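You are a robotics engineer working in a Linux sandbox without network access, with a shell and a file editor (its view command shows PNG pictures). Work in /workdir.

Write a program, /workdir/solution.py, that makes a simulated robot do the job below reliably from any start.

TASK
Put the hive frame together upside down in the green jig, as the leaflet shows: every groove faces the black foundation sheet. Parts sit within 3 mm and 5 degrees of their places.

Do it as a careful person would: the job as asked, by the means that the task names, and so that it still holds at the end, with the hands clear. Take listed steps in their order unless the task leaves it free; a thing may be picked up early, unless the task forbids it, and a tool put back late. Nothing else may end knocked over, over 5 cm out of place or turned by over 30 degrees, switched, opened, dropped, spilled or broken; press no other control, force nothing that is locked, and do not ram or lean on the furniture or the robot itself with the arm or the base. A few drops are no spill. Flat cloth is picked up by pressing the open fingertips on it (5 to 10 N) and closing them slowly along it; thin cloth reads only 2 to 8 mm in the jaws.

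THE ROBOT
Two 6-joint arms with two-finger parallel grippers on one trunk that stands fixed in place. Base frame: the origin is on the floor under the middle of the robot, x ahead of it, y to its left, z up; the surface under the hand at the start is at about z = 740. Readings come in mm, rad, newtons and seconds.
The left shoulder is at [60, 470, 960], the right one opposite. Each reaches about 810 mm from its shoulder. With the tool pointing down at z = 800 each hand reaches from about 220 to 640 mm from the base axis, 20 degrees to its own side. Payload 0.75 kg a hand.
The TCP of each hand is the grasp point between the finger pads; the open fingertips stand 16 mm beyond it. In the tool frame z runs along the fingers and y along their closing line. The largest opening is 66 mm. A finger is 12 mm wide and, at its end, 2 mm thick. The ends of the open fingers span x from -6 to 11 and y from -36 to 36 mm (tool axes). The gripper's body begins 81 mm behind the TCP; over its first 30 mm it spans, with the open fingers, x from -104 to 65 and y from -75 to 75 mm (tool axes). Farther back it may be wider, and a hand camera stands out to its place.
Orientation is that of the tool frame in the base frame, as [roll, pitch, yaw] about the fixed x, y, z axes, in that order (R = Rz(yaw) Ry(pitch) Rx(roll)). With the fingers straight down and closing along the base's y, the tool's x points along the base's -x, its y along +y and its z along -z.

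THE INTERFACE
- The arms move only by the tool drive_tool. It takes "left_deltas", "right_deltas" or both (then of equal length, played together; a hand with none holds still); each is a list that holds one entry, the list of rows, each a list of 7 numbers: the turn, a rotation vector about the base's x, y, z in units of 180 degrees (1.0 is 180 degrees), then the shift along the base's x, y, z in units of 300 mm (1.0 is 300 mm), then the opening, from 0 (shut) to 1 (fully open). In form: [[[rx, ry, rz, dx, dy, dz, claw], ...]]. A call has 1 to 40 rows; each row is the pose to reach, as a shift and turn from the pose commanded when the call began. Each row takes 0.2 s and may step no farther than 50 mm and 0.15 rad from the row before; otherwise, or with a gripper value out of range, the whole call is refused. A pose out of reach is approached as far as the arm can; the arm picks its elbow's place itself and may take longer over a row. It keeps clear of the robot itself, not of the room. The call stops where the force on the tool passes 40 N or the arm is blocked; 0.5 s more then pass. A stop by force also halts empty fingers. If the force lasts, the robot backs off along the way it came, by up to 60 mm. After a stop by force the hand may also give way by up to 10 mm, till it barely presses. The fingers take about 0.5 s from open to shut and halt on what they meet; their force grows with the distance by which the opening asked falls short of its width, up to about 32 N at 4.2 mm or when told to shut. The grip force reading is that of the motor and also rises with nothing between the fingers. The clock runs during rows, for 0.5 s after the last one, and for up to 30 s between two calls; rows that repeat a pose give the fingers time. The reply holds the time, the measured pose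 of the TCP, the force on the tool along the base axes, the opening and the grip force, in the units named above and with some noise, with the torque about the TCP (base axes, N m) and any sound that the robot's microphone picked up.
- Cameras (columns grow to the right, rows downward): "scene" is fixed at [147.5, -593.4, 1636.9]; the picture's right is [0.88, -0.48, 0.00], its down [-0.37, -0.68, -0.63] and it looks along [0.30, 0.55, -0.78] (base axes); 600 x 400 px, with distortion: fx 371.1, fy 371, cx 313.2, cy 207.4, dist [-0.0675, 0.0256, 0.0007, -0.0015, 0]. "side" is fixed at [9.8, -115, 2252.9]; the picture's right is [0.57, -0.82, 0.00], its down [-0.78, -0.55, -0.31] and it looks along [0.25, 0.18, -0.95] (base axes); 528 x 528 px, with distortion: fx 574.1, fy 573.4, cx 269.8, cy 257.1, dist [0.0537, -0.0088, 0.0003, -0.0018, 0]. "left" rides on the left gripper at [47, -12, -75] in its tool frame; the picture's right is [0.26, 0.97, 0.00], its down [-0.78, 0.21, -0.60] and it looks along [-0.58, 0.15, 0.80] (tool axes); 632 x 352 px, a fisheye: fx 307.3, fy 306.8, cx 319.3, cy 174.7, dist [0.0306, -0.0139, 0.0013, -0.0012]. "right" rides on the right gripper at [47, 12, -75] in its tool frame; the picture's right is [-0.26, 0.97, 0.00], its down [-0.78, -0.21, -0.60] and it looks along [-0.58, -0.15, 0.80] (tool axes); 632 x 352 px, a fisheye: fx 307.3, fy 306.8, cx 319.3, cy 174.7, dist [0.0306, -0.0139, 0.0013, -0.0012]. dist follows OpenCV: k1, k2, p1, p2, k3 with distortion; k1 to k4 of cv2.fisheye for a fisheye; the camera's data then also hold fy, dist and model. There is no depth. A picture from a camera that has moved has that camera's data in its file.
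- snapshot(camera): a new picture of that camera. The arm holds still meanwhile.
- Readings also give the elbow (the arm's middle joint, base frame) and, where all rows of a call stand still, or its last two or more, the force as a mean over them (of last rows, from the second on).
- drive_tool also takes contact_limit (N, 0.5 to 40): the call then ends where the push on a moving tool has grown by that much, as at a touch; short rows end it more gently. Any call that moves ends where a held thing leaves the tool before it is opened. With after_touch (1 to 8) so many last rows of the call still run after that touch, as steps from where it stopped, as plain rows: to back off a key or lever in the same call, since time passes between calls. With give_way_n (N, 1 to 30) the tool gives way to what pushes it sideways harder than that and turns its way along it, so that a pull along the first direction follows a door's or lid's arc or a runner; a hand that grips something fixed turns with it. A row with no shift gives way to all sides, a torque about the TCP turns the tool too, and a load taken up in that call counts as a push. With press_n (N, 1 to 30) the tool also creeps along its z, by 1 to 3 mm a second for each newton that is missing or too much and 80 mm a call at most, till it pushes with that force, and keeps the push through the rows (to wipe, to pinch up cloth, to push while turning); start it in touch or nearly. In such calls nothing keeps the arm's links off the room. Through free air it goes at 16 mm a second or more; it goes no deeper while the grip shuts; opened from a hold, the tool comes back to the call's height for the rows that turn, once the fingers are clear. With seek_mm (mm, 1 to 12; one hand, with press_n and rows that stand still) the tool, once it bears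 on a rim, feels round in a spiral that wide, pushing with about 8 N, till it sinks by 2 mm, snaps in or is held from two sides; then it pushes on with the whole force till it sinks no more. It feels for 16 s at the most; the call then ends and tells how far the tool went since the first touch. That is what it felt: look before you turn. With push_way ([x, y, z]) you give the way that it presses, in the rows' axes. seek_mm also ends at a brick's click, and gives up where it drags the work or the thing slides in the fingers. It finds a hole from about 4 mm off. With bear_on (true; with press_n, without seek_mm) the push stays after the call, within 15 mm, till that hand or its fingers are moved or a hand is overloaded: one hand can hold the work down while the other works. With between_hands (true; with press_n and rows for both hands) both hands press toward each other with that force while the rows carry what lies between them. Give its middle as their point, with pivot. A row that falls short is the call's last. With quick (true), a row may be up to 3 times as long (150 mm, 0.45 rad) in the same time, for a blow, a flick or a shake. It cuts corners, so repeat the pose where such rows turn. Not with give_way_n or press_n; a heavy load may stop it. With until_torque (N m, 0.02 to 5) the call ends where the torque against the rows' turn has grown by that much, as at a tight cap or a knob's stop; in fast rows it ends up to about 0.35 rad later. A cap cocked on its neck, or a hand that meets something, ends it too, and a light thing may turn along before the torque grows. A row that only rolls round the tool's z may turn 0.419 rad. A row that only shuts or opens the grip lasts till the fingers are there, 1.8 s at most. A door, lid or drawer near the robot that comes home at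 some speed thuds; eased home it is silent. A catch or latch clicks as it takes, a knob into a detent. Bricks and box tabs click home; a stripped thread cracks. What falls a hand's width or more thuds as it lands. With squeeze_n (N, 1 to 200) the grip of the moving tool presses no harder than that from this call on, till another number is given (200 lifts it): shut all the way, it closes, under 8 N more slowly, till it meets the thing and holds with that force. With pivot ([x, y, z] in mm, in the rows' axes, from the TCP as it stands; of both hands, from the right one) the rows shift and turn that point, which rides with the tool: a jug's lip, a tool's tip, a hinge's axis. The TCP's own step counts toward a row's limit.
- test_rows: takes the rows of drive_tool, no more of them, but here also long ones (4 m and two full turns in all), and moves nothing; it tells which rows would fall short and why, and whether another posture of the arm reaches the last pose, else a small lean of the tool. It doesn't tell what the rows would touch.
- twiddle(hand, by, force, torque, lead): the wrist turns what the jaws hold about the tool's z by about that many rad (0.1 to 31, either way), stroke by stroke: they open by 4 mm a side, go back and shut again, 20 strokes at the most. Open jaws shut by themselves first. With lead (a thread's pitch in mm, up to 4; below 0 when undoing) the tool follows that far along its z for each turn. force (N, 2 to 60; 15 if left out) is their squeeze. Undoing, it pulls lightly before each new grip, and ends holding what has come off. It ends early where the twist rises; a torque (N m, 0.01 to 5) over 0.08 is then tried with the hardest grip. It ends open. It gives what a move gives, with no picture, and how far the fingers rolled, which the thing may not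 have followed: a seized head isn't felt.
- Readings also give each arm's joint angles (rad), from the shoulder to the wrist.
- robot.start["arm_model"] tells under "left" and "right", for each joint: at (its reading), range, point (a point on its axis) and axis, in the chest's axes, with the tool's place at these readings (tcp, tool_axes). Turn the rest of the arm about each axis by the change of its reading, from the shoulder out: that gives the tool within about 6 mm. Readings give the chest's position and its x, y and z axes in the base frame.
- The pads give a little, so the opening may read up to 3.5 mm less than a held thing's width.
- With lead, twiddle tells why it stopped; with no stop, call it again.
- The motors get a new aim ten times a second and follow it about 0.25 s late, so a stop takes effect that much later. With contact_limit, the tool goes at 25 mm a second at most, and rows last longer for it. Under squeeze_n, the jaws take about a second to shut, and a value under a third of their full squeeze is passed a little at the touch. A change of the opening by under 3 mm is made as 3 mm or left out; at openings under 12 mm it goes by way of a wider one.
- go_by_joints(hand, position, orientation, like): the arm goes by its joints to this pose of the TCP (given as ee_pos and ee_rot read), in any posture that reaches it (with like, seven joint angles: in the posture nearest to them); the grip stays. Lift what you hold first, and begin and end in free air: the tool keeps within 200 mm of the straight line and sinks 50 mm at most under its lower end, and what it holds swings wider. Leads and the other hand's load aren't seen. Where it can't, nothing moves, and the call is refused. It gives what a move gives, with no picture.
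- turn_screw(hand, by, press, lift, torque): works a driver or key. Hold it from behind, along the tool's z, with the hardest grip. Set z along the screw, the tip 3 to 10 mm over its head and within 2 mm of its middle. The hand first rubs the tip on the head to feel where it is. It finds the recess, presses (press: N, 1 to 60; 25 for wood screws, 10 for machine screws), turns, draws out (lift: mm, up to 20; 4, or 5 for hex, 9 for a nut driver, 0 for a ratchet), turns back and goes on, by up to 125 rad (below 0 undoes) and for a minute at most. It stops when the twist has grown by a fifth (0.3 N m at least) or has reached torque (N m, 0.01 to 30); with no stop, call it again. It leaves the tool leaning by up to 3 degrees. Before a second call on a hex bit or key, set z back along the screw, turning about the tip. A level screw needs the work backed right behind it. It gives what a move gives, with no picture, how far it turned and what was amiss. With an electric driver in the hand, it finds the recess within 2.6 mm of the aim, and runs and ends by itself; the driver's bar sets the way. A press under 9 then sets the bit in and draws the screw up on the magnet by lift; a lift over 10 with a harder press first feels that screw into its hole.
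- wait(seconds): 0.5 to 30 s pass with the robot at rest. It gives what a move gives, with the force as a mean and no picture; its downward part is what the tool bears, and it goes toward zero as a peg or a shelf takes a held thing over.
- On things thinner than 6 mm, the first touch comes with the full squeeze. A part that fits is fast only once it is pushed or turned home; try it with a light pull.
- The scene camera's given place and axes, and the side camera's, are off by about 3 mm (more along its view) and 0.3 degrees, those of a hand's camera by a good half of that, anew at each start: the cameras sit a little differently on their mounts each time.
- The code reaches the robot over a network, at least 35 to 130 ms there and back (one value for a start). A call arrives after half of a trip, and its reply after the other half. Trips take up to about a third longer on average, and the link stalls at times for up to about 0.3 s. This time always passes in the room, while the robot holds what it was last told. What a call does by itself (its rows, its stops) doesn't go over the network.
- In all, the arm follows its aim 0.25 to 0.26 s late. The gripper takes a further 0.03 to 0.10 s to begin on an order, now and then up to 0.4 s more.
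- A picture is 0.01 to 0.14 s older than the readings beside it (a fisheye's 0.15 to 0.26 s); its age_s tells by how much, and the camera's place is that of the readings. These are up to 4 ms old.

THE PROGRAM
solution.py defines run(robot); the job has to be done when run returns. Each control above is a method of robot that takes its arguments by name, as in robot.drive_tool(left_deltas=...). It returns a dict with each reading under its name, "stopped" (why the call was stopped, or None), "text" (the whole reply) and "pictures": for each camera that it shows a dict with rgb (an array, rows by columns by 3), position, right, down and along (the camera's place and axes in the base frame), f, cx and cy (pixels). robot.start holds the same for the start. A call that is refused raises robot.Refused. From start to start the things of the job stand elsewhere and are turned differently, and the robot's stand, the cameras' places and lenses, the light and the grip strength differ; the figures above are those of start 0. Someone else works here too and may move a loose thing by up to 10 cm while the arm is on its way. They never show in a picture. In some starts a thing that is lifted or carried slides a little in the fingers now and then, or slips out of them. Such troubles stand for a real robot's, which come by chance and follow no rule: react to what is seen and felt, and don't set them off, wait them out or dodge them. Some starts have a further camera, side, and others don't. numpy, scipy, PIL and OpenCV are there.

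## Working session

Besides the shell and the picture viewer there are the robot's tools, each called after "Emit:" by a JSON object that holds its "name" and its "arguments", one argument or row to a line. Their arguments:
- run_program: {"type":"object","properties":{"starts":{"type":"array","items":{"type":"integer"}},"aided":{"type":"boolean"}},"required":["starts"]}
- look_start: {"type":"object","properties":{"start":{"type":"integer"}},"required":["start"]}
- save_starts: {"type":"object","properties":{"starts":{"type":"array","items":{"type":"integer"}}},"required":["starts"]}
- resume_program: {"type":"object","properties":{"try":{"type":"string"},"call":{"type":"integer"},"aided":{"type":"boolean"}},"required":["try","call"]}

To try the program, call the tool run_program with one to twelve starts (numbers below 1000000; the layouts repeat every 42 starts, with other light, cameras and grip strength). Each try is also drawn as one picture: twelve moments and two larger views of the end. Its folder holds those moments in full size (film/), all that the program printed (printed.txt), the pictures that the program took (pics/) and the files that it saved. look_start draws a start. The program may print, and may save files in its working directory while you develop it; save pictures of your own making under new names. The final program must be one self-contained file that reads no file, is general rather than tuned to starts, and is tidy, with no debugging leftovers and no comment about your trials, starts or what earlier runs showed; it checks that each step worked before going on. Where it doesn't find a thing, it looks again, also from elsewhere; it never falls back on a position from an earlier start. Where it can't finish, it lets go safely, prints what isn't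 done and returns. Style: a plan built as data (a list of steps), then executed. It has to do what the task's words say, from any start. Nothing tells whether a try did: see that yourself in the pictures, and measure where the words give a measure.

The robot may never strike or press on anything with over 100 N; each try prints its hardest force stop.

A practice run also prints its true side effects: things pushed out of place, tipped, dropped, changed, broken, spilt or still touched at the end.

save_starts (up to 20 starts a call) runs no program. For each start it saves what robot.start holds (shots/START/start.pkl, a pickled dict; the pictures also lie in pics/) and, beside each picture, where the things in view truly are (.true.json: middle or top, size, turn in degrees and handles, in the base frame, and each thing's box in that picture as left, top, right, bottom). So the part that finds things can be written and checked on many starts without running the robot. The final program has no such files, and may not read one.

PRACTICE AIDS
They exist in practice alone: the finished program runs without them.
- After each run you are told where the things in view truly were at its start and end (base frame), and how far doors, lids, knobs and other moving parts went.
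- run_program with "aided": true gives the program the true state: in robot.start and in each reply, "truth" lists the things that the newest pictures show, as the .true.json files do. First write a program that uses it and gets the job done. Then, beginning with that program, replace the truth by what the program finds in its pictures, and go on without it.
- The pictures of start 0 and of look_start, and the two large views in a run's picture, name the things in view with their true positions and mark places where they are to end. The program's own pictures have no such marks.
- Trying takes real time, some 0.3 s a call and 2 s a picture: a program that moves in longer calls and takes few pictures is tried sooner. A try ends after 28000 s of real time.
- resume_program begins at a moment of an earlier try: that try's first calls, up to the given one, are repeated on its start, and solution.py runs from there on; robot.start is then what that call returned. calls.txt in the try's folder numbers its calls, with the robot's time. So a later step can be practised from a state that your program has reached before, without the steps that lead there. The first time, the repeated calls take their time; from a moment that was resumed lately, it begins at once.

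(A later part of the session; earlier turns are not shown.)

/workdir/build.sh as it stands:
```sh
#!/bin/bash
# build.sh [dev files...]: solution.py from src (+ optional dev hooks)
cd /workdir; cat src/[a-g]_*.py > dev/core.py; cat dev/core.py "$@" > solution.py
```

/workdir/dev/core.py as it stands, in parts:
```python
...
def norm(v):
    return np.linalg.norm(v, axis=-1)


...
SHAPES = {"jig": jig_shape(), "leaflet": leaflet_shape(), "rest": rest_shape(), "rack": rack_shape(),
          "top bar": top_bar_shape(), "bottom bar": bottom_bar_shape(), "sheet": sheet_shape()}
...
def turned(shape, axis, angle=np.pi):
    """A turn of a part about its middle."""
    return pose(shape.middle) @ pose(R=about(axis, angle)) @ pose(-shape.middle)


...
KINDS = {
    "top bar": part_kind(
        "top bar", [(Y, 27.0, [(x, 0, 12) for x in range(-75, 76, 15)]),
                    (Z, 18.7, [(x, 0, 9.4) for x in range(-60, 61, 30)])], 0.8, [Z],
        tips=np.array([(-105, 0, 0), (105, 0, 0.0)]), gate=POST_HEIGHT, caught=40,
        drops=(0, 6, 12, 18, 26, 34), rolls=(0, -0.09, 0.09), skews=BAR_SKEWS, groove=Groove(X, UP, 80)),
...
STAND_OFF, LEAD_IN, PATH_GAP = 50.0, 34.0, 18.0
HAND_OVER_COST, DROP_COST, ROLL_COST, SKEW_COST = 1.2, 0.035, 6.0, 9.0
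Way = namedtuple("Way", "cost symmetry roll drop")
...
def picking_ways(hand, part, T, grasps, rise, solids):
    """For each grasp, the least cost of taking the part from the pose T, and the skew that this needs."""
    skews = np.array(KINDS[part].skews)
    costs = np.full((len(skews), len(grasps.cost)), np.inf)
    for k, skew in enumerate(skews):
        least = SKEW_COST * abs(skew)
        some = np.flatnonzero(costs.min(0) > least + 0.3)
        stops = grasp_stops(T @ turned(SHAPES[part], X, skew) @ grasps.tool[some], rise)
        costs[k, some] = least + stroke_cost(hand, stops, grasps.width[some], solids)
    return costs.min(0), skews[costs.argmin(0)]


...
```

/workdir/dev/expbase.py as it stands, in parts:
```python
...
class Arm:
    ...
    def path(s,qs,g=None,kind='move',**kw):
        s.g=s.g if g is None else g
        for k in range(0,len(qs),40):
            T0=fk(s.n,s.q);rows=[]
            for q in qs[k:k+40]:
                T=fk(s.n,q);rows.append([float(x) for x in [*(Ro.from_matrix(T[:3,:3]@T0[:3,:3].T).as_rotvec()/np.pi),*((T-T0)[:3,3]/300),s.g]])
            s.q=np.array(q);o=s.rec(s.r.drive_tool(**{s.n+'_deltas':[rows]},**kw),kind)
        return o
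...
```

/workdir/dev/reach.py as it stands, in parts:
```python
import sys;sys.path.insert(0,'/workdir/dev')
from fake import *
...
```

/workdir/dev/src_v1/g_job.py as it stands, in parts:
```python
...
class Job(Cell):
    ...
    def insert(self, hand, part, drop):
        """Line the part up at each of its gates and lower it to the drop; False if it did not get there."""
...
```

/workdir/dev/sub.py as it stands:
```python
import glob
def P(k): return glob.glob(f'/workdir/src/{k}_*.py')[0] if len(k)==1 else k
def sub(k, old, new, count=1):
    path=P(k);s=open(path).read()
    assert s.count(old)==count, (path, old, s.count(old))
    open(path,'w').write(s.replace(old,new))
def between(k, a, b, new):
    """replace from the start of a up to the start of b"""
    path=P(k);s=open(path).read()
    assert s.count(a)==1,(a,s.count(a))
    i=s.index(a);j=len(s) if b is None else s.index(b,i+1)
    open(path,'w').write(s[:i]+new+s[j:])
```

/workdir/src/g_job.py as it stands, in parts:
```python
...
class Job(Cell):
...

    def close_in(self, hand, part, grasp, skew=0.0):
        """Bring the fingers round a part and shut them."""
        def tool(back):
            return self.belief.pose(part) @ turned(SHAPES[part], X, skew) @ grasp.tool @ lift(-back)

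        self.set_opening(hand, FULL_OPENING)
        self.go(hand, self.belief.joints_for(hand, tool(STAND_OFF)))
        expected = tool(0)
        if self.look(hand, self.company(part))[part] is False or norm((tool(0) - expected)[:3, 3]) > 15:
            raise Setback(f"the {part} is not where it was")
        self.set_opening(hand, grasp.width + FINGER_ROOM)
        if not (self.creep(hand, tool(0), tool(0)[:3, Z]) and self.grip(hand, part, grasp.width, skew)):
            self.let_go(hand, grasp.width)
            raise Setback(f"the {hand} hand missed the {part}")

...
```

```bash
cd /workdir; cat > /tmp/e.py <<'EOF'
import sys; sys.path.insert(0,'/workdir/dev')
from sub import *
sub('e','1.2, 0.035, 6.0, 9.0','1.2, 0.035, 6.0, 0.6')
sub('e','''    skews = np.array(KINDS[part].skews)
''','''    shape, skews = SHAPES[part], np.array(KINDS[part].skews)
''')
sub('e','least = SKEW_COST * abs(skew)','least = SKEW_COST * abs(skew) * norm((shape.high - shape.middle)[[Y, Z]])')
sub('e','turned(SHAPES[part], X, skew)','turned(shape, X, skew)')
sub('g','grasp, skew=0.0):','grasp, skew=0):')
EOF
python3 /tmp/e.py; ./build.sh dev/hooks.py; python3 -c "import solution"
```

```text
(no output)
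```

Emit:
{"name": "run_program", "arguments": {
  "starts": [4,12,16,18,19,20,31,10,23,28,29,30]
}}

```text
start 4: the program ran to its end; ended at 852 s after 392 calls; force stops 0; side effects: none; picture: runs/019_start4/film.png
truly, at the start (base frame, mm): frame top bar middle [571.0, -217.0, 769.0], turned -70.0 degrees; frame end bar middle [444.0, 425.0, 829.0], turned -109.0 degrees; frame end bar middle [411.0, 331.0, 829.0], turned -109.0 degrees; foundation sheet middle [489.0, 357.0, 820.0], turned -109.0 degrees; frame bottom bar middle [627.0, -197.0, 765.0], turned -70.0 degrees; frame parts rack middle [456.0, 368.0, 761.0], turned -109.0 degrees; bar rest middle [599.0, -207.0, 750.0], turned -70.0 degrees
truly, at the end (base frame, mm): frame top bar middle [590.0, 130.0, 764.0], turned -90.0 degrees; frame end bar middle [591.0, 228.0, 835.0], turned 0.0 degrees; frame end bar middle [590.0, 32.0, 834.0], turned 180.0 degrees; foundation sheet middle [590.0, 130.0, 837.0], turned 90.0 degrees; frame bottom bar middle [590.0, 130.0, 909.0], turned -90.0 degrees; frame parts rack middle [456.0, 368.0, 761.0], turned -109.0 degrees; queen cell cup middle [560.0, -445.0, 769.0], turned -90.0 degrees; queen cell cup middle [560.0, -495.0, 769.0], turned -90.0 degrees; queen cell cup middle [620.0, -470.0, 769.0], turned -90.0 degrees; queen cell cup middle [560.0, -545.0, 769.0], turned -90.0 degrees
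[852 c392] The frame is together.

start 12: the program ran to its end; ended at 1036 s after 459 calls; force stops 0; side effects: none; picture: runs/019_start12/film.png
truly, at the start (base frame, mm): frame top bar middle [593.0, -262.0, 769.0], turned -91.0 degrees; frame end bar middle [583.0, 397.0, 829.0], turned -111.0 degrees; frame end bar middle [547.0, 304.0, 829.0], turned -111.0 degrees; foundation sheet middle [626.0, 327.0, 820.0], turned -111.0 degrees; frame bottom bar middle [653.0, -263.0, 765.0], turned -91.0 degrees; bar rest middle [623.0, -262.0, 750.0], turned -91.0 degrees
truly, at the end (base frame, mm): frame top bar middle [541.0, 30.0, 764.0], turned -90.0 degrees; frame end bar middle [541.0, 128.0, 834.0], turned 0.0 degrees; frame end bar middle [541.0, -68.0, 834.0], turned -180.0 degrees; foundation sheet middle [541.0, 30.0, 837.0], turned 90.0 degrees; frame bottom bar middle [541.0, 29.0, 909.0], turned -90.0 degrees; queen cell cup middle [510.0, -545.0, 769.0], turned -90.0 degrees; frame parts rack middle [593.0, 339.0, 761.0], turned -111.0 degrees; queen cell cup middle [510.0, -595.0, 769.0], turned -90.0 degrees
[79 c38] top bar: the right hand missed the top bar
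[204 c90] top bar: the top bar has slid too far in the left hand
[925 c412] bottom bar: the bottom bar was not seen in the left hand
[1036 c459] Stopped: the sheet was not seen in its seat. Not done: check the frame; take the hands away.

start 16: the program ran to its end; ended at 910 s after 408 calls; force stops 0; side effects: none; picture: runs/019_start16/film.png
truly, at the start (base frame, mm): frame top bar middle [573.0, -282.0, 769.0], turned -122.0 degrees; frame end bar middle [504.0, 330.0, 829.0], turned -127.0 degrees; frame end bar middle [444.0, 249.0, 829.0], turned -127.0 degrees; foundation sheet middle [526.0, 251.0, 820.0], turned -127.0 degrees; frame bottom bar middle [624.0, -314.0, 765.0], turned -122.0 degrees; bar rest middle [599.0, -298.0, 750.0], turned -122.0 degrees
truly, at the end (base frame, mm): frame top bar middle [590.0, 30.0, 764.0], turned -90.0 degrees; frame end bar middle [590.0, 129.0, 835.0], turned 0.0 degrees; frame end bar middle [590.0, -68.0, 834.0], turned -180.0 degrees; foundation sheet middle [590.0, 29.0, 837.0], turned 90.0 degrees; frame bottom bar middle [590.0, 29.0, 909.0], turned -90.0 degrees; frame parts rack middle [500.0, 270.0, 761.0], turned -125.0 degrees; bar rest middle [599.0, -298.0, 750.0], turned -122.0 degrees; queen cell cup middle [560.0, -545.0, 769.0], turned -90.0 degrees
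[910 c408] The frame is together.

start 18: the program ran to its end; ended at 463 s after 211 calls; force stops 0; side effects: none; picture: runs/019_start18/film.png
truly, at the start (base frame, mm): frame top bar middle [475.0, -306.0, 769.0], turned -74.0 degrees; frame end bar middle [497.0, 412.0, 829.0], turned -94.0 degrees; frame end bar middle [490.0, 312.0, 829.0], turned -94.0 degrees; foundation sheet middle [558.0, 357.0, 820.0], turned -94.0 degrees; frame bottom bar middle [532.0, -290.0, 765.0], turned -74.0 degrees; bar rest middle [503.0, -298.0, 750.0], turned -74.0 degrees; frame parts rack middle [523.0, 360.0, 761.0], turned -94.0 degrees
truly, at the end (base frame, mm): frame top bar middle [452.0, -261.0, 769.0], turned -64.0 degrees; frame end bar middle [497.0, 412.0, 829.0], turned -94.0 degrees; frame end bar middle [490.0, 312.0, 829.0], turned -94.0 degrees; foundation sheet middle [558.0, 357.0, 820.0], turned -94.0 degrees; frame bottom bar middle [532.0, -290.0, 765.0], turned -74.0 degrees; frame parts rack middle [523.0, 360.0, 761.0], turned -94.0 degrees; bar rest middle [503.0, -298.0, 750.0], turned -74.0 degrees; queen cell cup middle [560.0, -545.0, 769.0], turned -90.0 degrees
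[112 c52] top bar: the top bar left the right hand
[181 c86] top bar: the left hand missed the top bar
[267 c125] top bar: the left hand missed the top bar
[308 c146] top bar: the left hand missed the top bar
[380 c180] top bar: the left hand missed the top bar
[451 c209] top bar: the top bar is not where it was
[463 c211] Stopped: the top bar is not in its seat. Not done: lay in the top bar; stand the left end bar on it; stand the right end bar on it; slide in the sheet; set the bottom bar on top; check the frame; take the hands away.

start 19: the program ran to its end; ended at 800 s after 359 calls; force stops 0; side effects: none; picture: runs/019_start19/film.png
truly, at the start (base frame, mm): frame top bar middle [487.0, -372.0, 769.0], turned -59.0 degrees; frame end bar middle [495.0, 322.0, 829.0], turned -89.0 degrees; frame end bar middle [497.0, 222.0, 829.0], turned -89.0 degrees; foundation sheet middle [561.0, 273.0, 820.0], turned -89.0 degrees; frame bottom bar middle [539.0, -341.0, 765.0], turned -59.0 degrees; bar rest middle [513.0, -356.0, 750.0], turned -59.0 degrees
truly, at the end (base frame, mm): frame top bar middle [590.0, -20.0, 764.0], turned 90.0 degrees; frame end bar middle [589.0, 78.0, 834.0], turned 0.0 degrees; frame end bar middle [590.0, -118.0, 834.0], turned 180.0 degrees; foundation sheet middle [590.0, -19.0, 837.0], turned -90.0 degrees; frame bottom bar middle [590.0, -21.0, 909.0], turned 90.0 degrees; bar rest middle [513.0, -356.0, 750.0], turned -59.0 degrees; frame parts rack middle [526.0, 272.0, 761.0], turned -89.0 degrees
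[601 c283] bottom bar: the bottom bar is not where it was
[613 c287] bottom bar: the bottom bar is not where it was
[629 c291] bottom bar: the bottom bar is not where it was
[800 c359] The frame is together.

start 20: the program ran to its end; ended at 881 s after 390 calls; force stops 0; side effects: none; picture: runs/019_start20/film.png
truly, at the start (base frame, mm): frame top bar middle [572.0, -408.0, 769.0], turned -69.0 degrees; frame end bar middle [507.0, 314.0, 829.0], turned -88.0 degrees; frame end bar middle [510.0, 214.0, 829.0], turned -88.0 degrees; foundation sheet middle [574.0, 266.0, 820.0], turned -88.0 degrees; frame bottom bar middle [628.0, -387.0, 765.0], turned -69.0 degrees
truly, at the end (base frame, mm): frame top bar middle [590.0, -70.0, 764.0], turned 90.0 degrees; frame end bar middle [590.0, 28.0, 834.0], turned 0.0 degrees; frame end bar middle [590.0, -168.0, 835.0], turned 180.0 degrees; foundation sheet middle [590.0, -70.0, 837.0], turned -90.0 degrees; frame bottom bar middle [590.0, -70.0, 909.0], turned 90.0 degrees; frame parts rack middle [539.0, 265.0, 761.0], turned -88.0 degrees; bar rest middle [600.0, -397.0, 750.0], turned -69.0 degrees
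[881 c390] Stopped: the sheet was not seen in its seat. Not done: check the frame; take the hands away.

start 31: the program ran to its end; ended at 855 s after 406 calls; force stops 0; side effects: none; picture: runs/019_start31/film.png
truly, at the start (base frame, mm): frame top bar middle [489.0, -239.0, 769.0], turned -70.0 degrees; frame end bar middle [523.0, 359.0, 829.0], turned -126.0 degrees; frame end bar middle [465.0, 278.0, 829.0], turned -126.0 degrees; foundation sheet middle [547.0, 280.0, 820.0], turned -126.0 degrees; frame bottom bar middle [546.0, -219.0, 765.0], turned -70.0 degrees; bar rest middle [518.0, -229.0, 750.0], turned -70.0 degrees
truly, at the end (base frame, mm): frame top bar middle [591.0, 30.0, 764.0], turned -90.0 degrees; frame end bar middle [591.0, 128.0, 834.0], turned 0.0 degrees; frame end bar middle [590.0, -67.0, 834.0], turned -180.0 degrees; foundation sheet middle [591.0, 31.0, 837.0], turned 90.0 degrees; frame bottom bar middle [590.0, 30.0, 909.0], turned -90.0 degrees; frame parts rack middle [518.0, 301.0, 761.0], turned -126.0 degrees; bar rest middle [518.0, -229.0, 750.0], turned -70.0 degrees; queen cell cup middle [560.0, -545.0, 769.0], turned -90.0 degrees
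[312 c164] end bar B: the end bar B is not where it was
[855 c406] The frame is together.

start 10: the program did not end by itself; ended at 567 s after 262 calls; force stops 0; side effects: hf sheet is still touched; picture: runs/019_start10/film.png
truly, at the start (base frame, mm): frame top bar middle [442.0, -295.0, 769.0], turned -85.0 degrees; frame end bar middle [555.0, 322.0, 829.0], turned -104.0 degrees; frame end bar middle [531.0, 225.0, 829.0], turned -104.0 degrees; foundation sheet middle [606.0, 258.0, 820.0], turned -104.0 degrees; frame bottom bar middle [502.0, -289.0, 765.0], turned -85.0 degrees; bar rest middle [472.0, -292.0, 750.0], turned -85.0 degrees
truly, at the end (base frame, mm): frame top bar middle [540.0, -20.0, 764.0], turned 90.0 degrees; frame end bar middle [540.0, 78.0, 834.0], turned 0.0 degrees; frame end bar middle [540.0, -118.0, 834.0], turned 180.0 degrees; foundation sheet middle [541.0, -19.0, 1021.0], turned -90.0 degrees; frame bottom bar middle [502.0, -289.0, 765.0], turned -85.0 degrees; hive frame leaflet middle [769.0, -89.0, 873.0], turned -92.0 degrees; bar rest middle [472.0, -292.0, 750.0], turned -85.0 degrees; frame parts rack middle [572.0, 266.0, 761.0], turned -104.0 degrees

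start 23: the program did not end by itself; ended at 596 s after 280 calls; force stops 0; side effects: hf sheet is still touched; picture: runs/019_start23/film.png
truly, at the start (base frame, mm): frame top bar middle [570.0, -305.0, 769.0], turned -82.0 degrees; frame end bar middle [445.0, 368.0, 829.0], turned -101.0 degrees; frame end bar middle [426.0, 270.0, 829.0], turned -101.0 degrees; foundation sheet middle [499.0, 307.0, 820.0], turned -101.0 degrees; frame bottom bar middle [629.0, -297.0, 765.0], turned -82.0 degrees; frame parts rack middle [465.0, 314.0, 761.0], turned -101.0 degrees; bar rest middle [599.0, -301.0, 750.0], turned -82.0 degrees
truly, at the end (base frame, mm): frame top bar middle [540.0, 30.0, 764.0], turned -90.0 degrees; frame end bar middle [539.0, 129.0, 835.0], turned 0.0 degrees; frame end bar middle [540.0, -68.0, 835.0], turned -179.0 degrees; foundation sheet middle [539.0, 31.0, 847.0], turned -90.0 degrees; frame bottom bar middle [629.0, -297.0, 765.0], turned -82.0 degrees; hive frame leaflet middle [805.0, -84.0, 873.0], turned -84.0 degrees; frame parts rack middle [465.0, 314.0, 761.0], turned -101.0 degrees; bar rest middle [599.0, -301.0, 750.0], turned -82.0 degrees

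start 28: the program ran to its end; ended at 803 s after 355 calls; force stops 0; side effects: none; picture: runs/019_start28/film.png
truly, at the start (base frame, mm): frame top bar middle [455.0, -302.0, 769.0], turned -115.0 degrees; frame end bar middle [387.0, 242.0, 829.0], turned -97.0 degrees; frame end bar middle [375.0, 143.0, 829.0], turned -97.0 degrees; foundation sheet middle [445.0, 184.0, 820.0], turned -97.0 degrees; frame bottom bar middle [509.0, -328.0, 765.0], turned -115.0 degrees; frame parts rack middle [411.0, 189.0, 761.0], turned -97.0 degrees; bar rest middle [482.0, -315.0, 750.0], turned -115.0 degrees
truly, at the end (base frame, mm): frame top bar middle [540.0, 30.0, 764.0], turned -90.0 degrees; frame end bar middle [541.0, 129.0, 834.0], turned 0.0 degrees; frame end bar middle [540.0, -68.0, 835.0], turned 180.0 degrees; foundation sheet middle [541.0, 32.0, 837.0], turned -90.0 degrees; frame bottom bar middle [541.0, 30.0, 909.0], turned -90.0 degrees; bar rest middle [482.0, -315.0, 750.0], turned -115.0 degrees; frame parts rack middle [412.0, 189.0, 761.0], turned -97.0 degrees; queen cell cup middle [510.0, -545.0, 769.0], turned -90.0 degrees
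[803 c355] The frame is together.

start 29: the program ran to its end; ended at 122 s after 54 calls; force stops 0; side effects: none; picture: runs/019_start29/film.png
truly, at the start (base frame, mm): frame top bar middle [607.0, -357.0, 769.0], turned -125.0 degrees; frame end bar middle [441.0, 262.0, 829.0], turned -76.0 degrees; frame end bar middle [466.0, 165.0, 829.0], turned -76.0 degrees; foundation sheet middle [517.0, 230.0, 820.0], turned -76.0 degrees; frame bottom bar middle [656.0, -392.0, 765.0], turned -125.0 degrees
truly, at the end (base frame, mm): frame top bar middle [607.0, -357.0, 769.0], turned -125.0 degrees; frame end bar middle [441.0, 262.0, 829.0], turned -76.0 degrees; frame end bar middle [466.0, 165.0, 829.0], turned -76.0 degrees; foundation sheet middle [517.0, 230.0, 820.0], turned -76.0 degrees; frame bottom bar middle [656.0, -392.0, 765.0], turned -125.0 degrees; frame parts rack middle [483.0, 221.0, 761.0], turned -76.0 degrees; bar rest middle [632.0, -374.0, 750.0], turned -125.0 degrees
[122 c54] Stopped: not found: rest. Not done: find the parts; lay in the top bar; stand the left end bar on it; stand the right end bar on it; slide in the sheet; set the bottom bar on top; check the frame; take the hands away.

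start 30: the program ran to its end; ended at 38 s after 15 calls; force stops 0; side effects: none; picture: runs/019_start30/film.png
truly, at the start (base frame, mm): frame top bar middle [414.0, -143.0, 769.0], turned -113.0 degrees; frame end bar middle [515.0, 405.0, 829.0], turned -75.0 degrees; frame end bar middle [540.0, 309.0, 829.0], turned -75.0 degrees; foundation sheet middle [591.0, 373.0, 820.0], turned -75.0 degrees; frame bottom bar middle [469.0, -166.0, 765.0], turned -113.0 degrees; bar rest middle [442.0, -155.0, 750.0], turned -113.0 degrees; frame parts rack middle [557.0, 365.0, 761.0], turned -75.0 degrees
truly, at the end (base frame, mm): frame top bar middle [414.0, -143.0, 769.0], turned -113.0 degrees; frame end bar middle [515.0, 405.0, 829.0], turned -75.0 degrees; frame end bar middle [540.0, 309.0, 829.0], turned -75.0 degrees; foundation sheet middle [591.0, 373.0, 820.0], turned -75.0 degrees; frame bottom bar middle [469.0, -166.0, 765.0], turned -113.0 degrees; queen cell cup middle [510.0, -495.0, 769.0], turned -90.0 degrees; frame parts rack middle [557.0, 365.0, 761.0], turned -75.0 degrees; queen cell cup middle [510.0, -545.0, 769.0], turned -90.0 degrees; bar rest middle [442.0, -155.0, 750.0], turned -113.0 degrees; queen cell cup middle [570.0, -520.0, 769.0], turned -90.0 degrees
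[38 c15] Stopped: the left arm was stopped. Not done: find the parts; lay in the top bar; stand the left end bar on it; stand the right end bar on it; slide in the sheet; set the bottom bar on top; check the frame; take the hands away.
```

```bash
cd /workdir; for n in 10 23; do ls -la runs/019_start$n | head -20; cat runs/019_start$n/printed.txt | tail -20; tail -5 runs/019_start$n/calls.txt | cut -c1-300; done
```

```text
total 1628
drwxr-xr-x  4 agent agent    4096 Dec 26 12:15 .
drwxr-xr-x 37 agent agent    4096 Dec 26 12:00 ..
-rw-r--r--  1 agent agent    5732 Jan  1  1970 calls.txt
drwxr-xr-x  2 agent agent    4096 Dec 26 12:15 film
-rw-r--r--  1 agent agent 1532113 Jan  1  1970 film.png
drwxr-xr-x  2 agent agent    4096 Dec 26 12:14 pics
-rw-r--r--  1 agent agent       0 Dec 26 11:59 printed.txt
-rw-r--r--  1 agent agent  104996 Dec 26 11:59 solution.py
258 559.0 s drive_tool
259 559.0 s snapshot
260 560.9 s drive_tool
261 566.8 s drive_tool
262 566.9 s snapshot
total 1688
drwxr-xr-x  4 agent agent    4096 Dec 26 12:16 .
drwxr-xr-x 37 agent agent    4096 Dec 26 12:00 ..
-rw-r--r--  1 agent agent    6133 Jan  1  1970 calls.txt
drwxr-xr-x  2 agent agent    4096 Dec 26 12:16 film
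-rw-r--r--  1 agent agent 1594655 Jan  1  1970 film.png
drwxr-xr-x  2 agent agent    4096 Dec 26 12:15 pics
-rw-r--r--  1 agent agent       0 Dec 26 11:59 printed.txt
-rw-r--r--  1 agent agent  104996 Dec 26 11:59 solution.py
276 585.6 s drive_tool
277 587.6 s drive_tool
278 587.6 s snapshot
279 595.6 s drive_tool
280 595.7 s snapshot
```

```bash
cd /workdir; cut -c1-220 runs/019_start30/trace.txt; cut -c1-200 runs/019_start29/trace.txt | tail -70
```

```text
[  13.0 c8] find_group jig list
[  13.0 c8]   find_group -> True (0.3s cpu)
[  13.0 c8]   #2 scene jig: True n229 m0.80 f0.90 s0 moved [ 1.1 -1.6  2.1] 
[  13.0 c8]   #3 side jig: True n115 m0.82 f0.91 s1 moved [-3.7 -8.   1. ] 
[  13.0 c8]   #0 left jig: True n510 m0.88 f0.95 s1 moved [ 6.8 -1.2 -7.2] 
[  13.0 c8]   #1 right jig: True n530 m0.92 f0.98 s1 moved [6.5 0.4 5.7] 
[  13.0 c9]   #4 left jig: True n491 m0.88 f0.95 s5 moved [-0.3 -0.4 -0.9] 
[  18.9 c11]   #5 left jig: True n212 m0.89 f0.95 s3 moved [ 7.  -5.6  4. ] 
[  24.6 c12] **  drive_tool ['left_deltas'] ["left hand out of reach, approached as far as the arm can: row 24 (row 24: the arm would meet the robot's body; short by 10.0 mm and 0.07 rad)"] None
[  24.6 c12] give_up
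[  24.6 c12]   park left
[  33.2 c14]   park right
Stopped: the left arm was stopped. Not done: find the parts; lay in the top bar; stand the left end bar on it; stand the right end bar on it; slide in the sheet; set the bottom bar on top; check the frame; take the hands
END jig [539.6  78.3 773.8] [-0.   0.  19.8]
END left [-0.37  0.68 -0.08 -0.45 -0.06 -1.33] [0.   0.06 0.06 0.01 0.41 0.  ]
END right [ 0.15 -0.39  0.02 -0.24 -0.1   2.45] [ 0.   -0.03  0.    0.   -0.01  0.  ]
[  12.2 c8] find_group jig list
[  12.2 c8]   find_group -> True (0.3s cpu)
[  12.2 c8]   #2 scene jig: True n220 m0.66 f0.84 s3 moved [-2.2  1.2  2.5] 
[  12.2 c8]   #3 side jig: True n85 m0.60 f0.74 s0 moved [-0.2 -2.1  0.8] 
[  12.2 c8]   #0 left jig: True n463 m0.88 f0.96 s3 moved [-7.7 -6.9 11.4] 
[  12.2 c8]   #1 right jig: True n537 m0.89 f0.94 s1 moved [-9.6 -1.  -3.3] 
[  12.2 c9]   #4 left jig: True n457 m0.88 f0.97 s4 moved [0.2 0.5 0.5] 
[  16.6 c11]   #5 left jig: True n51 m0.89 f0.98 s2 moved [ 5.5 -2.1  0.3] 
[  20.9 c13]   #6 left jig: None n29 m0.50 f0.60 s1 moved [0. 0. 0.] 
[  20.9 c14]   #7 right jig: True n531 m0.89 f0.95 s1 moved [ 0.1  0.  -0.1] 
[  31.9 c17]   #8 right jig: True n472 m0.94 f0.97 s1 moved [0.7 0.6 1.5] 
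[  39.1 c19]   #9 right jig: True n60 m0.98 f1.00 s1 moved [-4.  -4.1  0.9] 
[  39.1 c21] find_group leaflet list
[  39.1 c21]   find_group -> True (0.9s cpu)
[  39.1 c21] find_group rest list
[  39.1 c21]   find_group -> False (0.6s cpu)
[  39.1 c21] find_group rack list
[  39.1 c21]   find_group -> True (1.1s cpu)
[  47.4 c23]   #12 left jig: True n495 m0.91 f0.95 s1 moved [-0.7  1.2  0.1] 
[  68.4 c29]   #14 left jig: True n71 m0.83 f0.94 s0 moved [-1.1 -0.6 -0.7] 
[  73.3 c31]   #15 right jig: True n440 m0.87 f0.91 s1 moved [ 0.6 -1.  -0.6] 
[  76.2 c33]   #16 right jig: True n307 m0.95 f0.98 s1 moved [-1.  -0.1 -0.2] 
[  79.7 c35]   #17 right jig: True n333 m0.87 f0.93 s2 moved [-0.4 -2.1 -1.4] 
[  79.7 c37] find_group rest list
[  79.7 c37]   find_group -> False (1.0s cpu)
[  84.9 c39]   #20 left jig: True n554 m0.92 f0.96 s2 moved [-1.8  0.1 -0. ] 
[  87.6 c41]   #21 left jig: True n26 m0.94 f1.00 s1 moved [-0.5  0.8  0.9] 
[  97.7 c44]   #22 left jig: True n56 m0.89 f0.93 s2 moved [ 0.1 -5.8  0.9] 
[ 101.8 c46]   #23 right jig: True n452 m0.84 f0.90 s2 moved [ 1.3 -0.7 -0.4] 
[ 106.0 c48]   #24 right jig: True n41 m0.89 f0.96 s0 moved [0.6 0.1 0.5] 
[ 110.5 c50]   #25 right jig: True n328 m0.82 f0.88 s1 moved [ 0.3 -0.5 -0.7] 
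[ 110.5 c52] find_group rest list
[ 110.5 c52]   find_group -> False (1.4s cpu)
[ 110.5 c52] give_up
[ 110.5 c52]   park left
[ 118.6 c53]   park right
Stopped: not found: rest. Not done: find the parts; lay in the top bar; stand the left end bar on it; stand the right end bar on it; slide in the sheet; set the bottom bar on top; check the frame; tak
END jig [539.3 -71.3 773.7] [-0.  -0.  19.8]
END leaflet [745.9  38.3 871.7] [ 109.6 -206.5  117.9]
END rack [485.  220.  760.5] [291.4  54.1   6.2]
END end bar A [443.1 260.5 829.5] [332.   96.1  75.2]
END end bar B [469.  163.9 829.5] [235.4  70.3  75.3]
END sheet [518.8 229.1 820.5] [300.4  20.4  66.3]
END left [-0.48 -0.33  0.01  1.9   0.18  0.43] [ 0.   -0.01 -0.05  0.88  0.67  0.  ]
END right [ 0.57  0.02  0.11 -1.98 -0.6  -0.22] [ 0.    0.07  0.15 -0.17 -0.2   0.  ]
```

```bash
cat /sys/fs/cgroup/memory.events /sys/fs/cgroup/memory.max /sys/fs/cgroup/memory.peak 2>&1; dmesg 2>&1 | tail -5; free -m; df -h /workdir | tail -1; cd /workdir; ls -la --time-style=full-iso runs/019_*/solution.py runs/019_*/film.png | awk '{print $7,$9}'; du -sh runs
```

```text
cat: /sys/fs/cgroup/memory.events: No such file or directory
cat: /sys/fs/cgroup/memory.max: No such file or directory
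cat: /sys/fs/cgroup/memory.peak: No such file or directory
bash: line 168: dmesg: command not found
               total        used        free      shared  buff/cache   available
Mem:            3984         353        3491          13         367        3631
Swap:              0           0           0
/dev/vda        252G  4.0G   78G   5% /
00:00:00.000000000 runs/019_start10/film.png
11:59:51.936313564 runs/019_start10/solution.py
00:00:00.000000000 runs/019_start12/film.png
12:00:28.415539516 runs/019_start12/solution.py
00:00:00.000000000 runs/019_start16/film.png
11:59:51.219311611 runs/019_start16/solution.py
00:00:00.000000000 runs/019_start18/film.png
12:00:31.425015028 runs/019_start18/solution.py
00:00:00.000000000 runs/019_start19/film.png
11:59:54.943414455 runs/019_start19/solution.py
00:00:00.000000000 runs/019_start20/film.png
11:59:16.634665844 runs/019_start20/solution.py
00:00:00.000000000 runs/019_start23/film.png
11:59:17.699756536 runs/019_start23/solution.py
00:00:00.000000000 runs/019_start28/film.png
12:00:33.040283444 runs/019_start28/solution.py
00:00:00.000000000 runs/019_start29/film.png
11:59:14.425868484 runs/019_start29/solution.py
00:00:00.000000000 runs/019_start30/film.png
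11:59:18.079296068 runs/019_start30/solution.py
00:00:00.000000000 runs/019_start31/film.png
11:59:51.760205108 runs/019_start31/solution.py
00:00:00.000000000 runs/019_start4/film.png
12:00:33.182022515 runs/019_start4/solution.py
2.2G	runs
```

View /workdir/runs/019_start18/film.png

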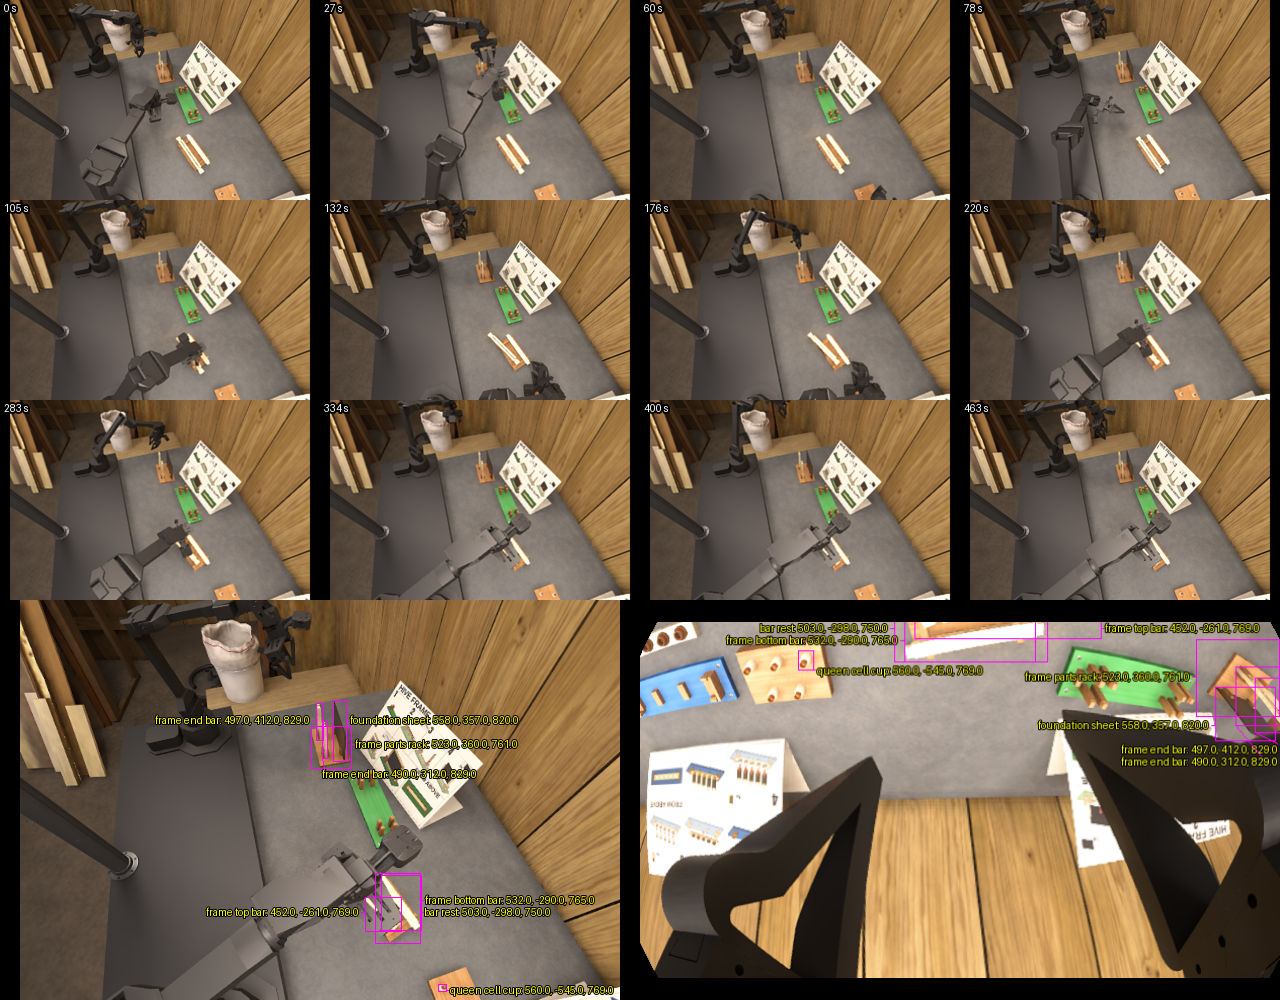

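```bash
cd /workdir; cut -c1-200 runs/019_start18/trace.txt | sed -n 20,130p
```

```text
[  39.6 c22]   #11 side jig: True n327 m0.87 f0.95 s0 moved [0.1 0.1 0.4] 
[  39.6 c22]   #11 side leaflet: True n86 m1.00 f1.00 s1 moved [ 1.8  0.  -0.3] 
[  39.6 c22] locate top bar
[  39.6 c22]   inspect right top bar
[  46.6 c24]       #12 right top bar: False n230 m0.06 f0.32 s3 | n231 m0.36 f0.47 s5 | n226 m0.04 f0.47 s12 moved [0. 0. 0.] 
[  46.6 c24]       #12 right rest: None n153 m0.45 f0.59 s0 | n153 m0.44 f0.59 s0 | n98 m0.35 f0.45 s8 moved [0. 0. 0.] 
[  46.6 c24]       #12 right bottom bar: False n225 m0.16 f0.62 s2 | n194 m0.18 f0.63 s1 | n184 m0.54 f0.78 s5 moved [0. 0. 0.] 
[  46.6 c24]     inspect -> False (1.1s cpu)
[  46.6 c24]   rediscover top bar
[  46.6 c24]     park left
[  61.9 c28]       #13 right jig: True n25 m0.72 f0.96 s0 moved [-0.7  0.3  0.1] 
[  75.5 c31]       #14 right jig: True n357 m0.80 f0.89 s1 moved [ 1.5 -1.   0.2] 
[  78.0 c33]       #15 right jig: True n167 m0.93 f0.97 s1 moved [ 0.8 -0.7 -0.2] 
[  78.0 c35]     find_group rest list
[  78.0 c35]       find_group -> True (0.5s cpu)
[  78.0 c35]     inspect right top bar
[  82.5 c37]         #18 right top bar: True n219 m0.67 f0.81 s2 | n219 m0.67 f0.81 s2 | n315 m0.68 f0.80 s1 moved [ 8.6  1.8 -0.7] g1.0
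[  82.5 c37]         #18 right rest: None n65 m0.47 f0.52 s1 | n66 m0.44 f0.50 s0 | n65 m0.44 f0.51 s0 moved [0. 0. 0.] 
[  82.5 c37]         #18 right bottom bar: True n129 m0.96 f0.97 s1 moved [-3.5  0.6  0. ] g1.0
[  82.5 c37]       inspect -> True (0.8s cpu)
[  82.5 c37] choose_grasp top bar
[  82.5 c37]   choose_grasp -> (right, G(p=[15. -0.  4.] z=[-0.  0.  1.] x=[1. 0. 0.] w=27.0 c=0.20)) (2.1s cpu)
[  82.5 c37] close_in right top bar G(p=[15. -0.  4.] z=[-0.  0.  1.] x=[1. 0. 0.] w=27.0 c=0.20) 0.0
[  87.9 c39]     #19 right jig: True n47 m0.95 f0.98 s2 moved [2.2 1.9 0.2] 
[  87.9 c39]     #19 right top bar: True n151 m0.42 f0.78 s1 | n151 m0.42 f0.78 s0 | n173 m0.89 f0.95 s4 moved [-13.   -4.1  -3.1] g0.0
[  87.9 c39]     #19 right rest: True n76 m0.84 f0.99 s1 moved [-4.3 -1.3 -0.9] 
[  87.9 c39]     #19 right bottom bar: True n112 m0.93 f0.99 s0 moved [0.1 0.2 0. ] g2.0
[ 105.3 c48]   creep right True q3 1.71 turn [ 0.1  0.2 -0. ] (-1.8 -0.5 42) (-1.6 0.7 36) (-2.1 -0.4 31) (-1.5 -0.8 24) (-1.2 0.8 18) (-0.0 0.2 12) (0.1 -0.8 6) (-1.3 1.0 -1)
[ 105.3 c48]   grip right top bar 27.0 0.0
[ 106.9 c49]     grip -> True (0.0s cpu)
[ 108.8 c51]   #20 right rest: True n23 m0.83 f0.97 s0 moved [-0.2 -0.1 -0. ] 
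[ 108.8 c51]   #20 right bottom bar: True n71 m0.93 f0.98 s0 moved [0.2 0.1 0.2] g3.0
[ 108.8 c51] choose_hand_over right top bar inf
[ 108.8 c51]   choose_hand_over -> (G(p=[-35.  -0.  18.] z=[ 0.6  0.  -0.8] x=[-0.8  0.  -0.6] w=27.0 c=2.56), T[418.  -20.5 949.5]) (0.8s cpu)
[ 108.8 c51] hand_over right top bar G(p=[-35.  -0.  18.] z=[ 0.6  0.  -0.8] x=[-0.8  0.  -0.6] w=27.0 c=2.56) T[418.  -20.5 949.5]
[ 112.2 c52]   **  drive_tool ['right_deltas'] ['stopped in row 6 (right hand): the held thing left the tool; the commanded pose is now the measured one'] stopped in row 6 (right hand): the held thing
top bar: the top bar left the right hand
[ 112.2 c52] locate top bar
[ 112.2 c52]   rediscover top bar
[ 112.2 c52]     park left
[ 120.9 c57]       #21 right jig: True n204 m0.74 f0.82 s2 moved [-3.6  0.1  2.4] 
[ 128.5 c59]       #22 right jig: True n150 m0.87 f0.93 s0 moved [0.5 1.6 0.5] 
[ 131.9 c61]       #23 right jig: True n198 m0.83 f0.96 s0 moved [-0.3  0.2 -0.1] 
[ 131.9 c63]     inspect left top bar
[ 137.7 c65]         #26 left top bar: True n215 m0.53 f0.95 s5 | n214 m0.53 f0.95 s5 | n214 m0.45 f0.95 s2 moved [4.9 8.1 1.9] g1.0
[ 144.3 c67]         #27 left jig: True n16 m0.91 f1.00 s0 moved [-1.4 -0.6  0.7] 
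[ 144.3 c67]         #27 left top bar: False n218 m0.34 f0.43 s1 | n218 m0.34 f0.43 s0 | n217 m0.35 f0.46 s3 moved [0. 0. 0.] g1.0
[ 146.9 c69]         #28 left top bar: False n226 m0.33 f0.47 s3 | n223 m0.33 f0.47 s2 | n154 m0.58 f1.00 s8 moved [0. 0. 0.] g1.0
[ 150.1 c71]         #29 left top bar: True n231 m0.29 f0.41 s0 | n230 m0.28 f0.41 s0 | n180 m0.84 f1.00 s10 moved [-20.2 -23.8  -9.1] g1.0
[ 150.1 c71]       inspect -> True (2.4s cpu)
[ 150.1 c71] choose_grasp top bar
[ 150.1 c71]   choose_grasp -> (left, G(p=[-1. -8.  9.] z=[0.2 1.  0. ] x=[-1.   0.2  0. ] w=18.7 c=0.15)) (1.5s cpu)
[ 150.1 c71] close_in left top bar G(p=[-1. -8.  9.] z=[0.2 1.  0. ] x=[-1.   0.2  0. ] w=18.7 c=0.15) 0.0
[ 157.1 c73]     #30 left top bar: None n202 m0.42 f0.98 s2 | n130 m0.40 f0.99 s0 | n155 m0.43 f0.93 s0 moved [0. 0. 0.] g1.0
[ 175.8 c83]   creep left True q3 1.47 turn [ 0.1 -0.2 -0. ] (-5.9 -0.0 45) (-5.7 -0.4 38) (-6.9 -0.9 30) (-4.8 0.8 25) (-3.1 -1.1 19) (-1.5 -0.1 14) (-1.8 1.0 8) (0.7 0.8 3) (-0.5 -0.5 0)
[ 175.8 c83]   grip left top bar 18.7 0.0
[ 177.3 c84]     grip -> False (0.0s cpu)
[ 177.3 c84]   let_go left 18.7
top bar: the left hand missed the top bar
[ 181.3 c86] locate top bar
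[ 181.3 c86]   inspect left top bar
[ 185.9 c89]       #31 left top bar: False n227 m0.27 f1.00 s1 | n226 m0.34 f1.00 s1 | n155 m0.51 f1.00 s8 moved [0. 0. 0.] g1.0
[ 185.9 c89]     inspect -> False (0.7s cpu)
[ 185.9 c89]   rediscover top bar
[ 185.9 c89]     park right
[ 207.0 c98]     inspect right top bar
[ 213.6 c100]         #37 right top bar: None n193 m0.40 f0.72 s2 | n194 m0.39 f0.71 s2 | n191 m0.40 f0.72 s1 moved [0. 0. 0.] 
[ 216.0 c102]         #38 right top bar: False n207 m0.22 f0.86 s2 | n197 m0.27 f0.85 s3 | n206 m0.25 f0.81 s1 moved [0. 0. 0.] 
[ 216.0 c102]       inspect -> False (1.3s cpu)
[ 216.0 c102]     inspect left top bar
[ 219.9 c104]         #39 left top bar: None n220 m0.39 f0.58 s18 | n220 m0.37 f0.58 s15 | n218 m0.38 f0.57 s6 moved [0. 0. 0.] 
[ 231.1 c107]         #40 left top bar: None n212 m0.38 f0.19 s0 | n208 m0.41 f0.51 s8 | n195 m0.37 f0.56 s7 moved [0. 0. 0.] 
[ 238.3 c109]         #41 left top bar: None n200 m0.48 f0.94 s4 | n200 m0.50 f0.94 s3 | n200 m0.45 f0.94 s2 moved [0. 0. 0.] 
[ 241.0 c111]         #42 left top bar: True n229 m0.50 f1.00 s4 | n228 m0.52 f1.00 s3 | n228 m0.52 f1.00 s1 moved [8.2 6.  5.7] g1.0
[ 241.0 c111]       inspect -> True (2.9s cpu)
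[ 241.0 c111] choose_grasp top bar
[ 241.0 c111]   choose_grasp -> (left, G(p=[-0. -8.  9.] z=[0. 1. 0.] x=[-1.  0.  0.] w=18.7 c=0.15)) (1.6s cpu)
[ 241.0 c111] close_in left top bar G(p=[-0. -8.  9.] z=[0. 1. 0.] x=[-1.  0.  0.] w=18.7 c=0.15) 0.0
[ 245.6 c113]     #43 left top bar: True n158 m0.64 f1.00 s6 | n160 m0.65 f1.00 s2 | n212 m0.58 f1.00 s1 moved [ 4.8 -1.3  1.2] g1.0
[ 261.9 c122]   creep left True q3 1.80 turn [-0.1  0.1  0. ] (0.5 -0.7 45) (-0.8 -0.4 38) (-0.2 -1.0 31) (1.2 -0.5 26) (-0.6 -0.2 20) (-0.5 -0.5 13) (-1.2 -0.5 7) (0.2 0.3 1)
[ 261.9 c122]   grip left top bar 18.7 0.0
[ 263.4 c123]     grip -> False (0.0s cpu)
[ 263.4 c123]   let_go left 18.7
top bar: the left hand missed the top bar
[ 267.4 c125] locate top bar
[ 267.4 c125]   inspect left top bar
[ 273.6 c128]       #44 left top bar: None n188 m0.37 f0.55 s5 | n187 m0.37 f0.55 s1 | n179 m0.33 f0.64 s3 moved [0. 0. 0.] g1.0
[ 276.3 c130]       #45 left top bar: True n222 m0.64 f0.96 s24 | n220 m0.65 f0.95 s7 | n219 m0.69 f0.94 s1 moved [-1.1 -6.6 -2.4] g1.0
[ 276.3 c130]     inspect -> True (1.2s cpu)
[ 276.3 c130] choose_grasp top bar
[ 276.3 c130]   choose_grasp -> (left, G(p=[ 4. -7.  9.] z=[-0.5  0.9  0. ] x=[-0.9 -0.5  0. ] w=18.7 c=0.15)) (1.7s cpu)
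[ 276.3 c130] close_in left top bar G(p=[ 4. -7.  9.] z=[-0.5  0.9  0. ] x=[-0.9 -0.5  0. ] w=18.7 c=0.15) 0.0
[ 282.5 c132]     #46 left top bar: True n160 m0.51 f1.00 s2 | n151 m0.58 f1.00 s2 | n150 m0.59 f1.00 s0 moved [0.8 0.  0.5] g1.0
[ 302.5 c143]   creep left True q3 1.29 turn [-0.1 -0.2  0. ] (21.4 -0.2 37) (17.1 -0.1 30) (14.9 -0.7 27) (12.2 0.6 22) (9.3 -0.6 17) (9.3 -0.1 16) (5.5 -0.9 10) (3.7 0.6 6) (1.0 0.1 1) (0.3 -0.2 1)
[ 302.5 c143]   grip left top bar 18.7 0.0
[ 304.1 c144]     grip -> False (0.0s cpu)
[ 304.1 c144]   let_go left 18.7
top bar: the left hand missed the top bar
[ 308.0 c146] locate top bar
[ 308.0 c146]   inspect left top bar
[ 311.8 c149]       #47 left top bar: False n223 m0.03 f0.22 s3 | n215 m0.28 f0.71 s7 | n214 m0.45 f0.71 s1 moved [0. 0. 0.] g1.0
[ 311.8 c149]     inspect -> False (0.6s cpu)
[ 311.8 c149]   rediscover top bar
[ 311.8 c149]     park right
[ 323.1 c152]       #48 left jig: True n34 m0.80 f0.84 s0 moved [ 0.3 -0.8 -1.3] 
[ 334.0 c158]     inspect left top bar
[ 337.9 c160]         #53 left top bar: None n187 m0.43 f0.55 s6 | n187 m0.43 f0.55 s5 | n190 m0.18 f0.60 s3 moved [0. 0. 0.] 
[ 343.2 c162]         #54 left top bar: None n209 m0.48 f0.98 s6 | n208 m0.43 f0.98 s4 | n206 m0.50 f0.97 s2 moved [0. 0. 0.] 
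[ 346.5 c164]         #55 left top bar: True n205 m0.60 f0.96 s4 | n204 m0.59 f0.95 s4 | n205 m0.59 f0.95 s1 moved [3.3 7.4 9.2] g0.9
[ 352.6 c166]         #56 left top bar: True n204 m0.43 f0.90 s1 | n308 m0.65 f0.96 s14 | n311 m0.66 f0.96 s2 moved [  4.9 -12.1  -3.5] g0.9
[ 352.6 c166]       inspect -> True (2.6s cpu)
```

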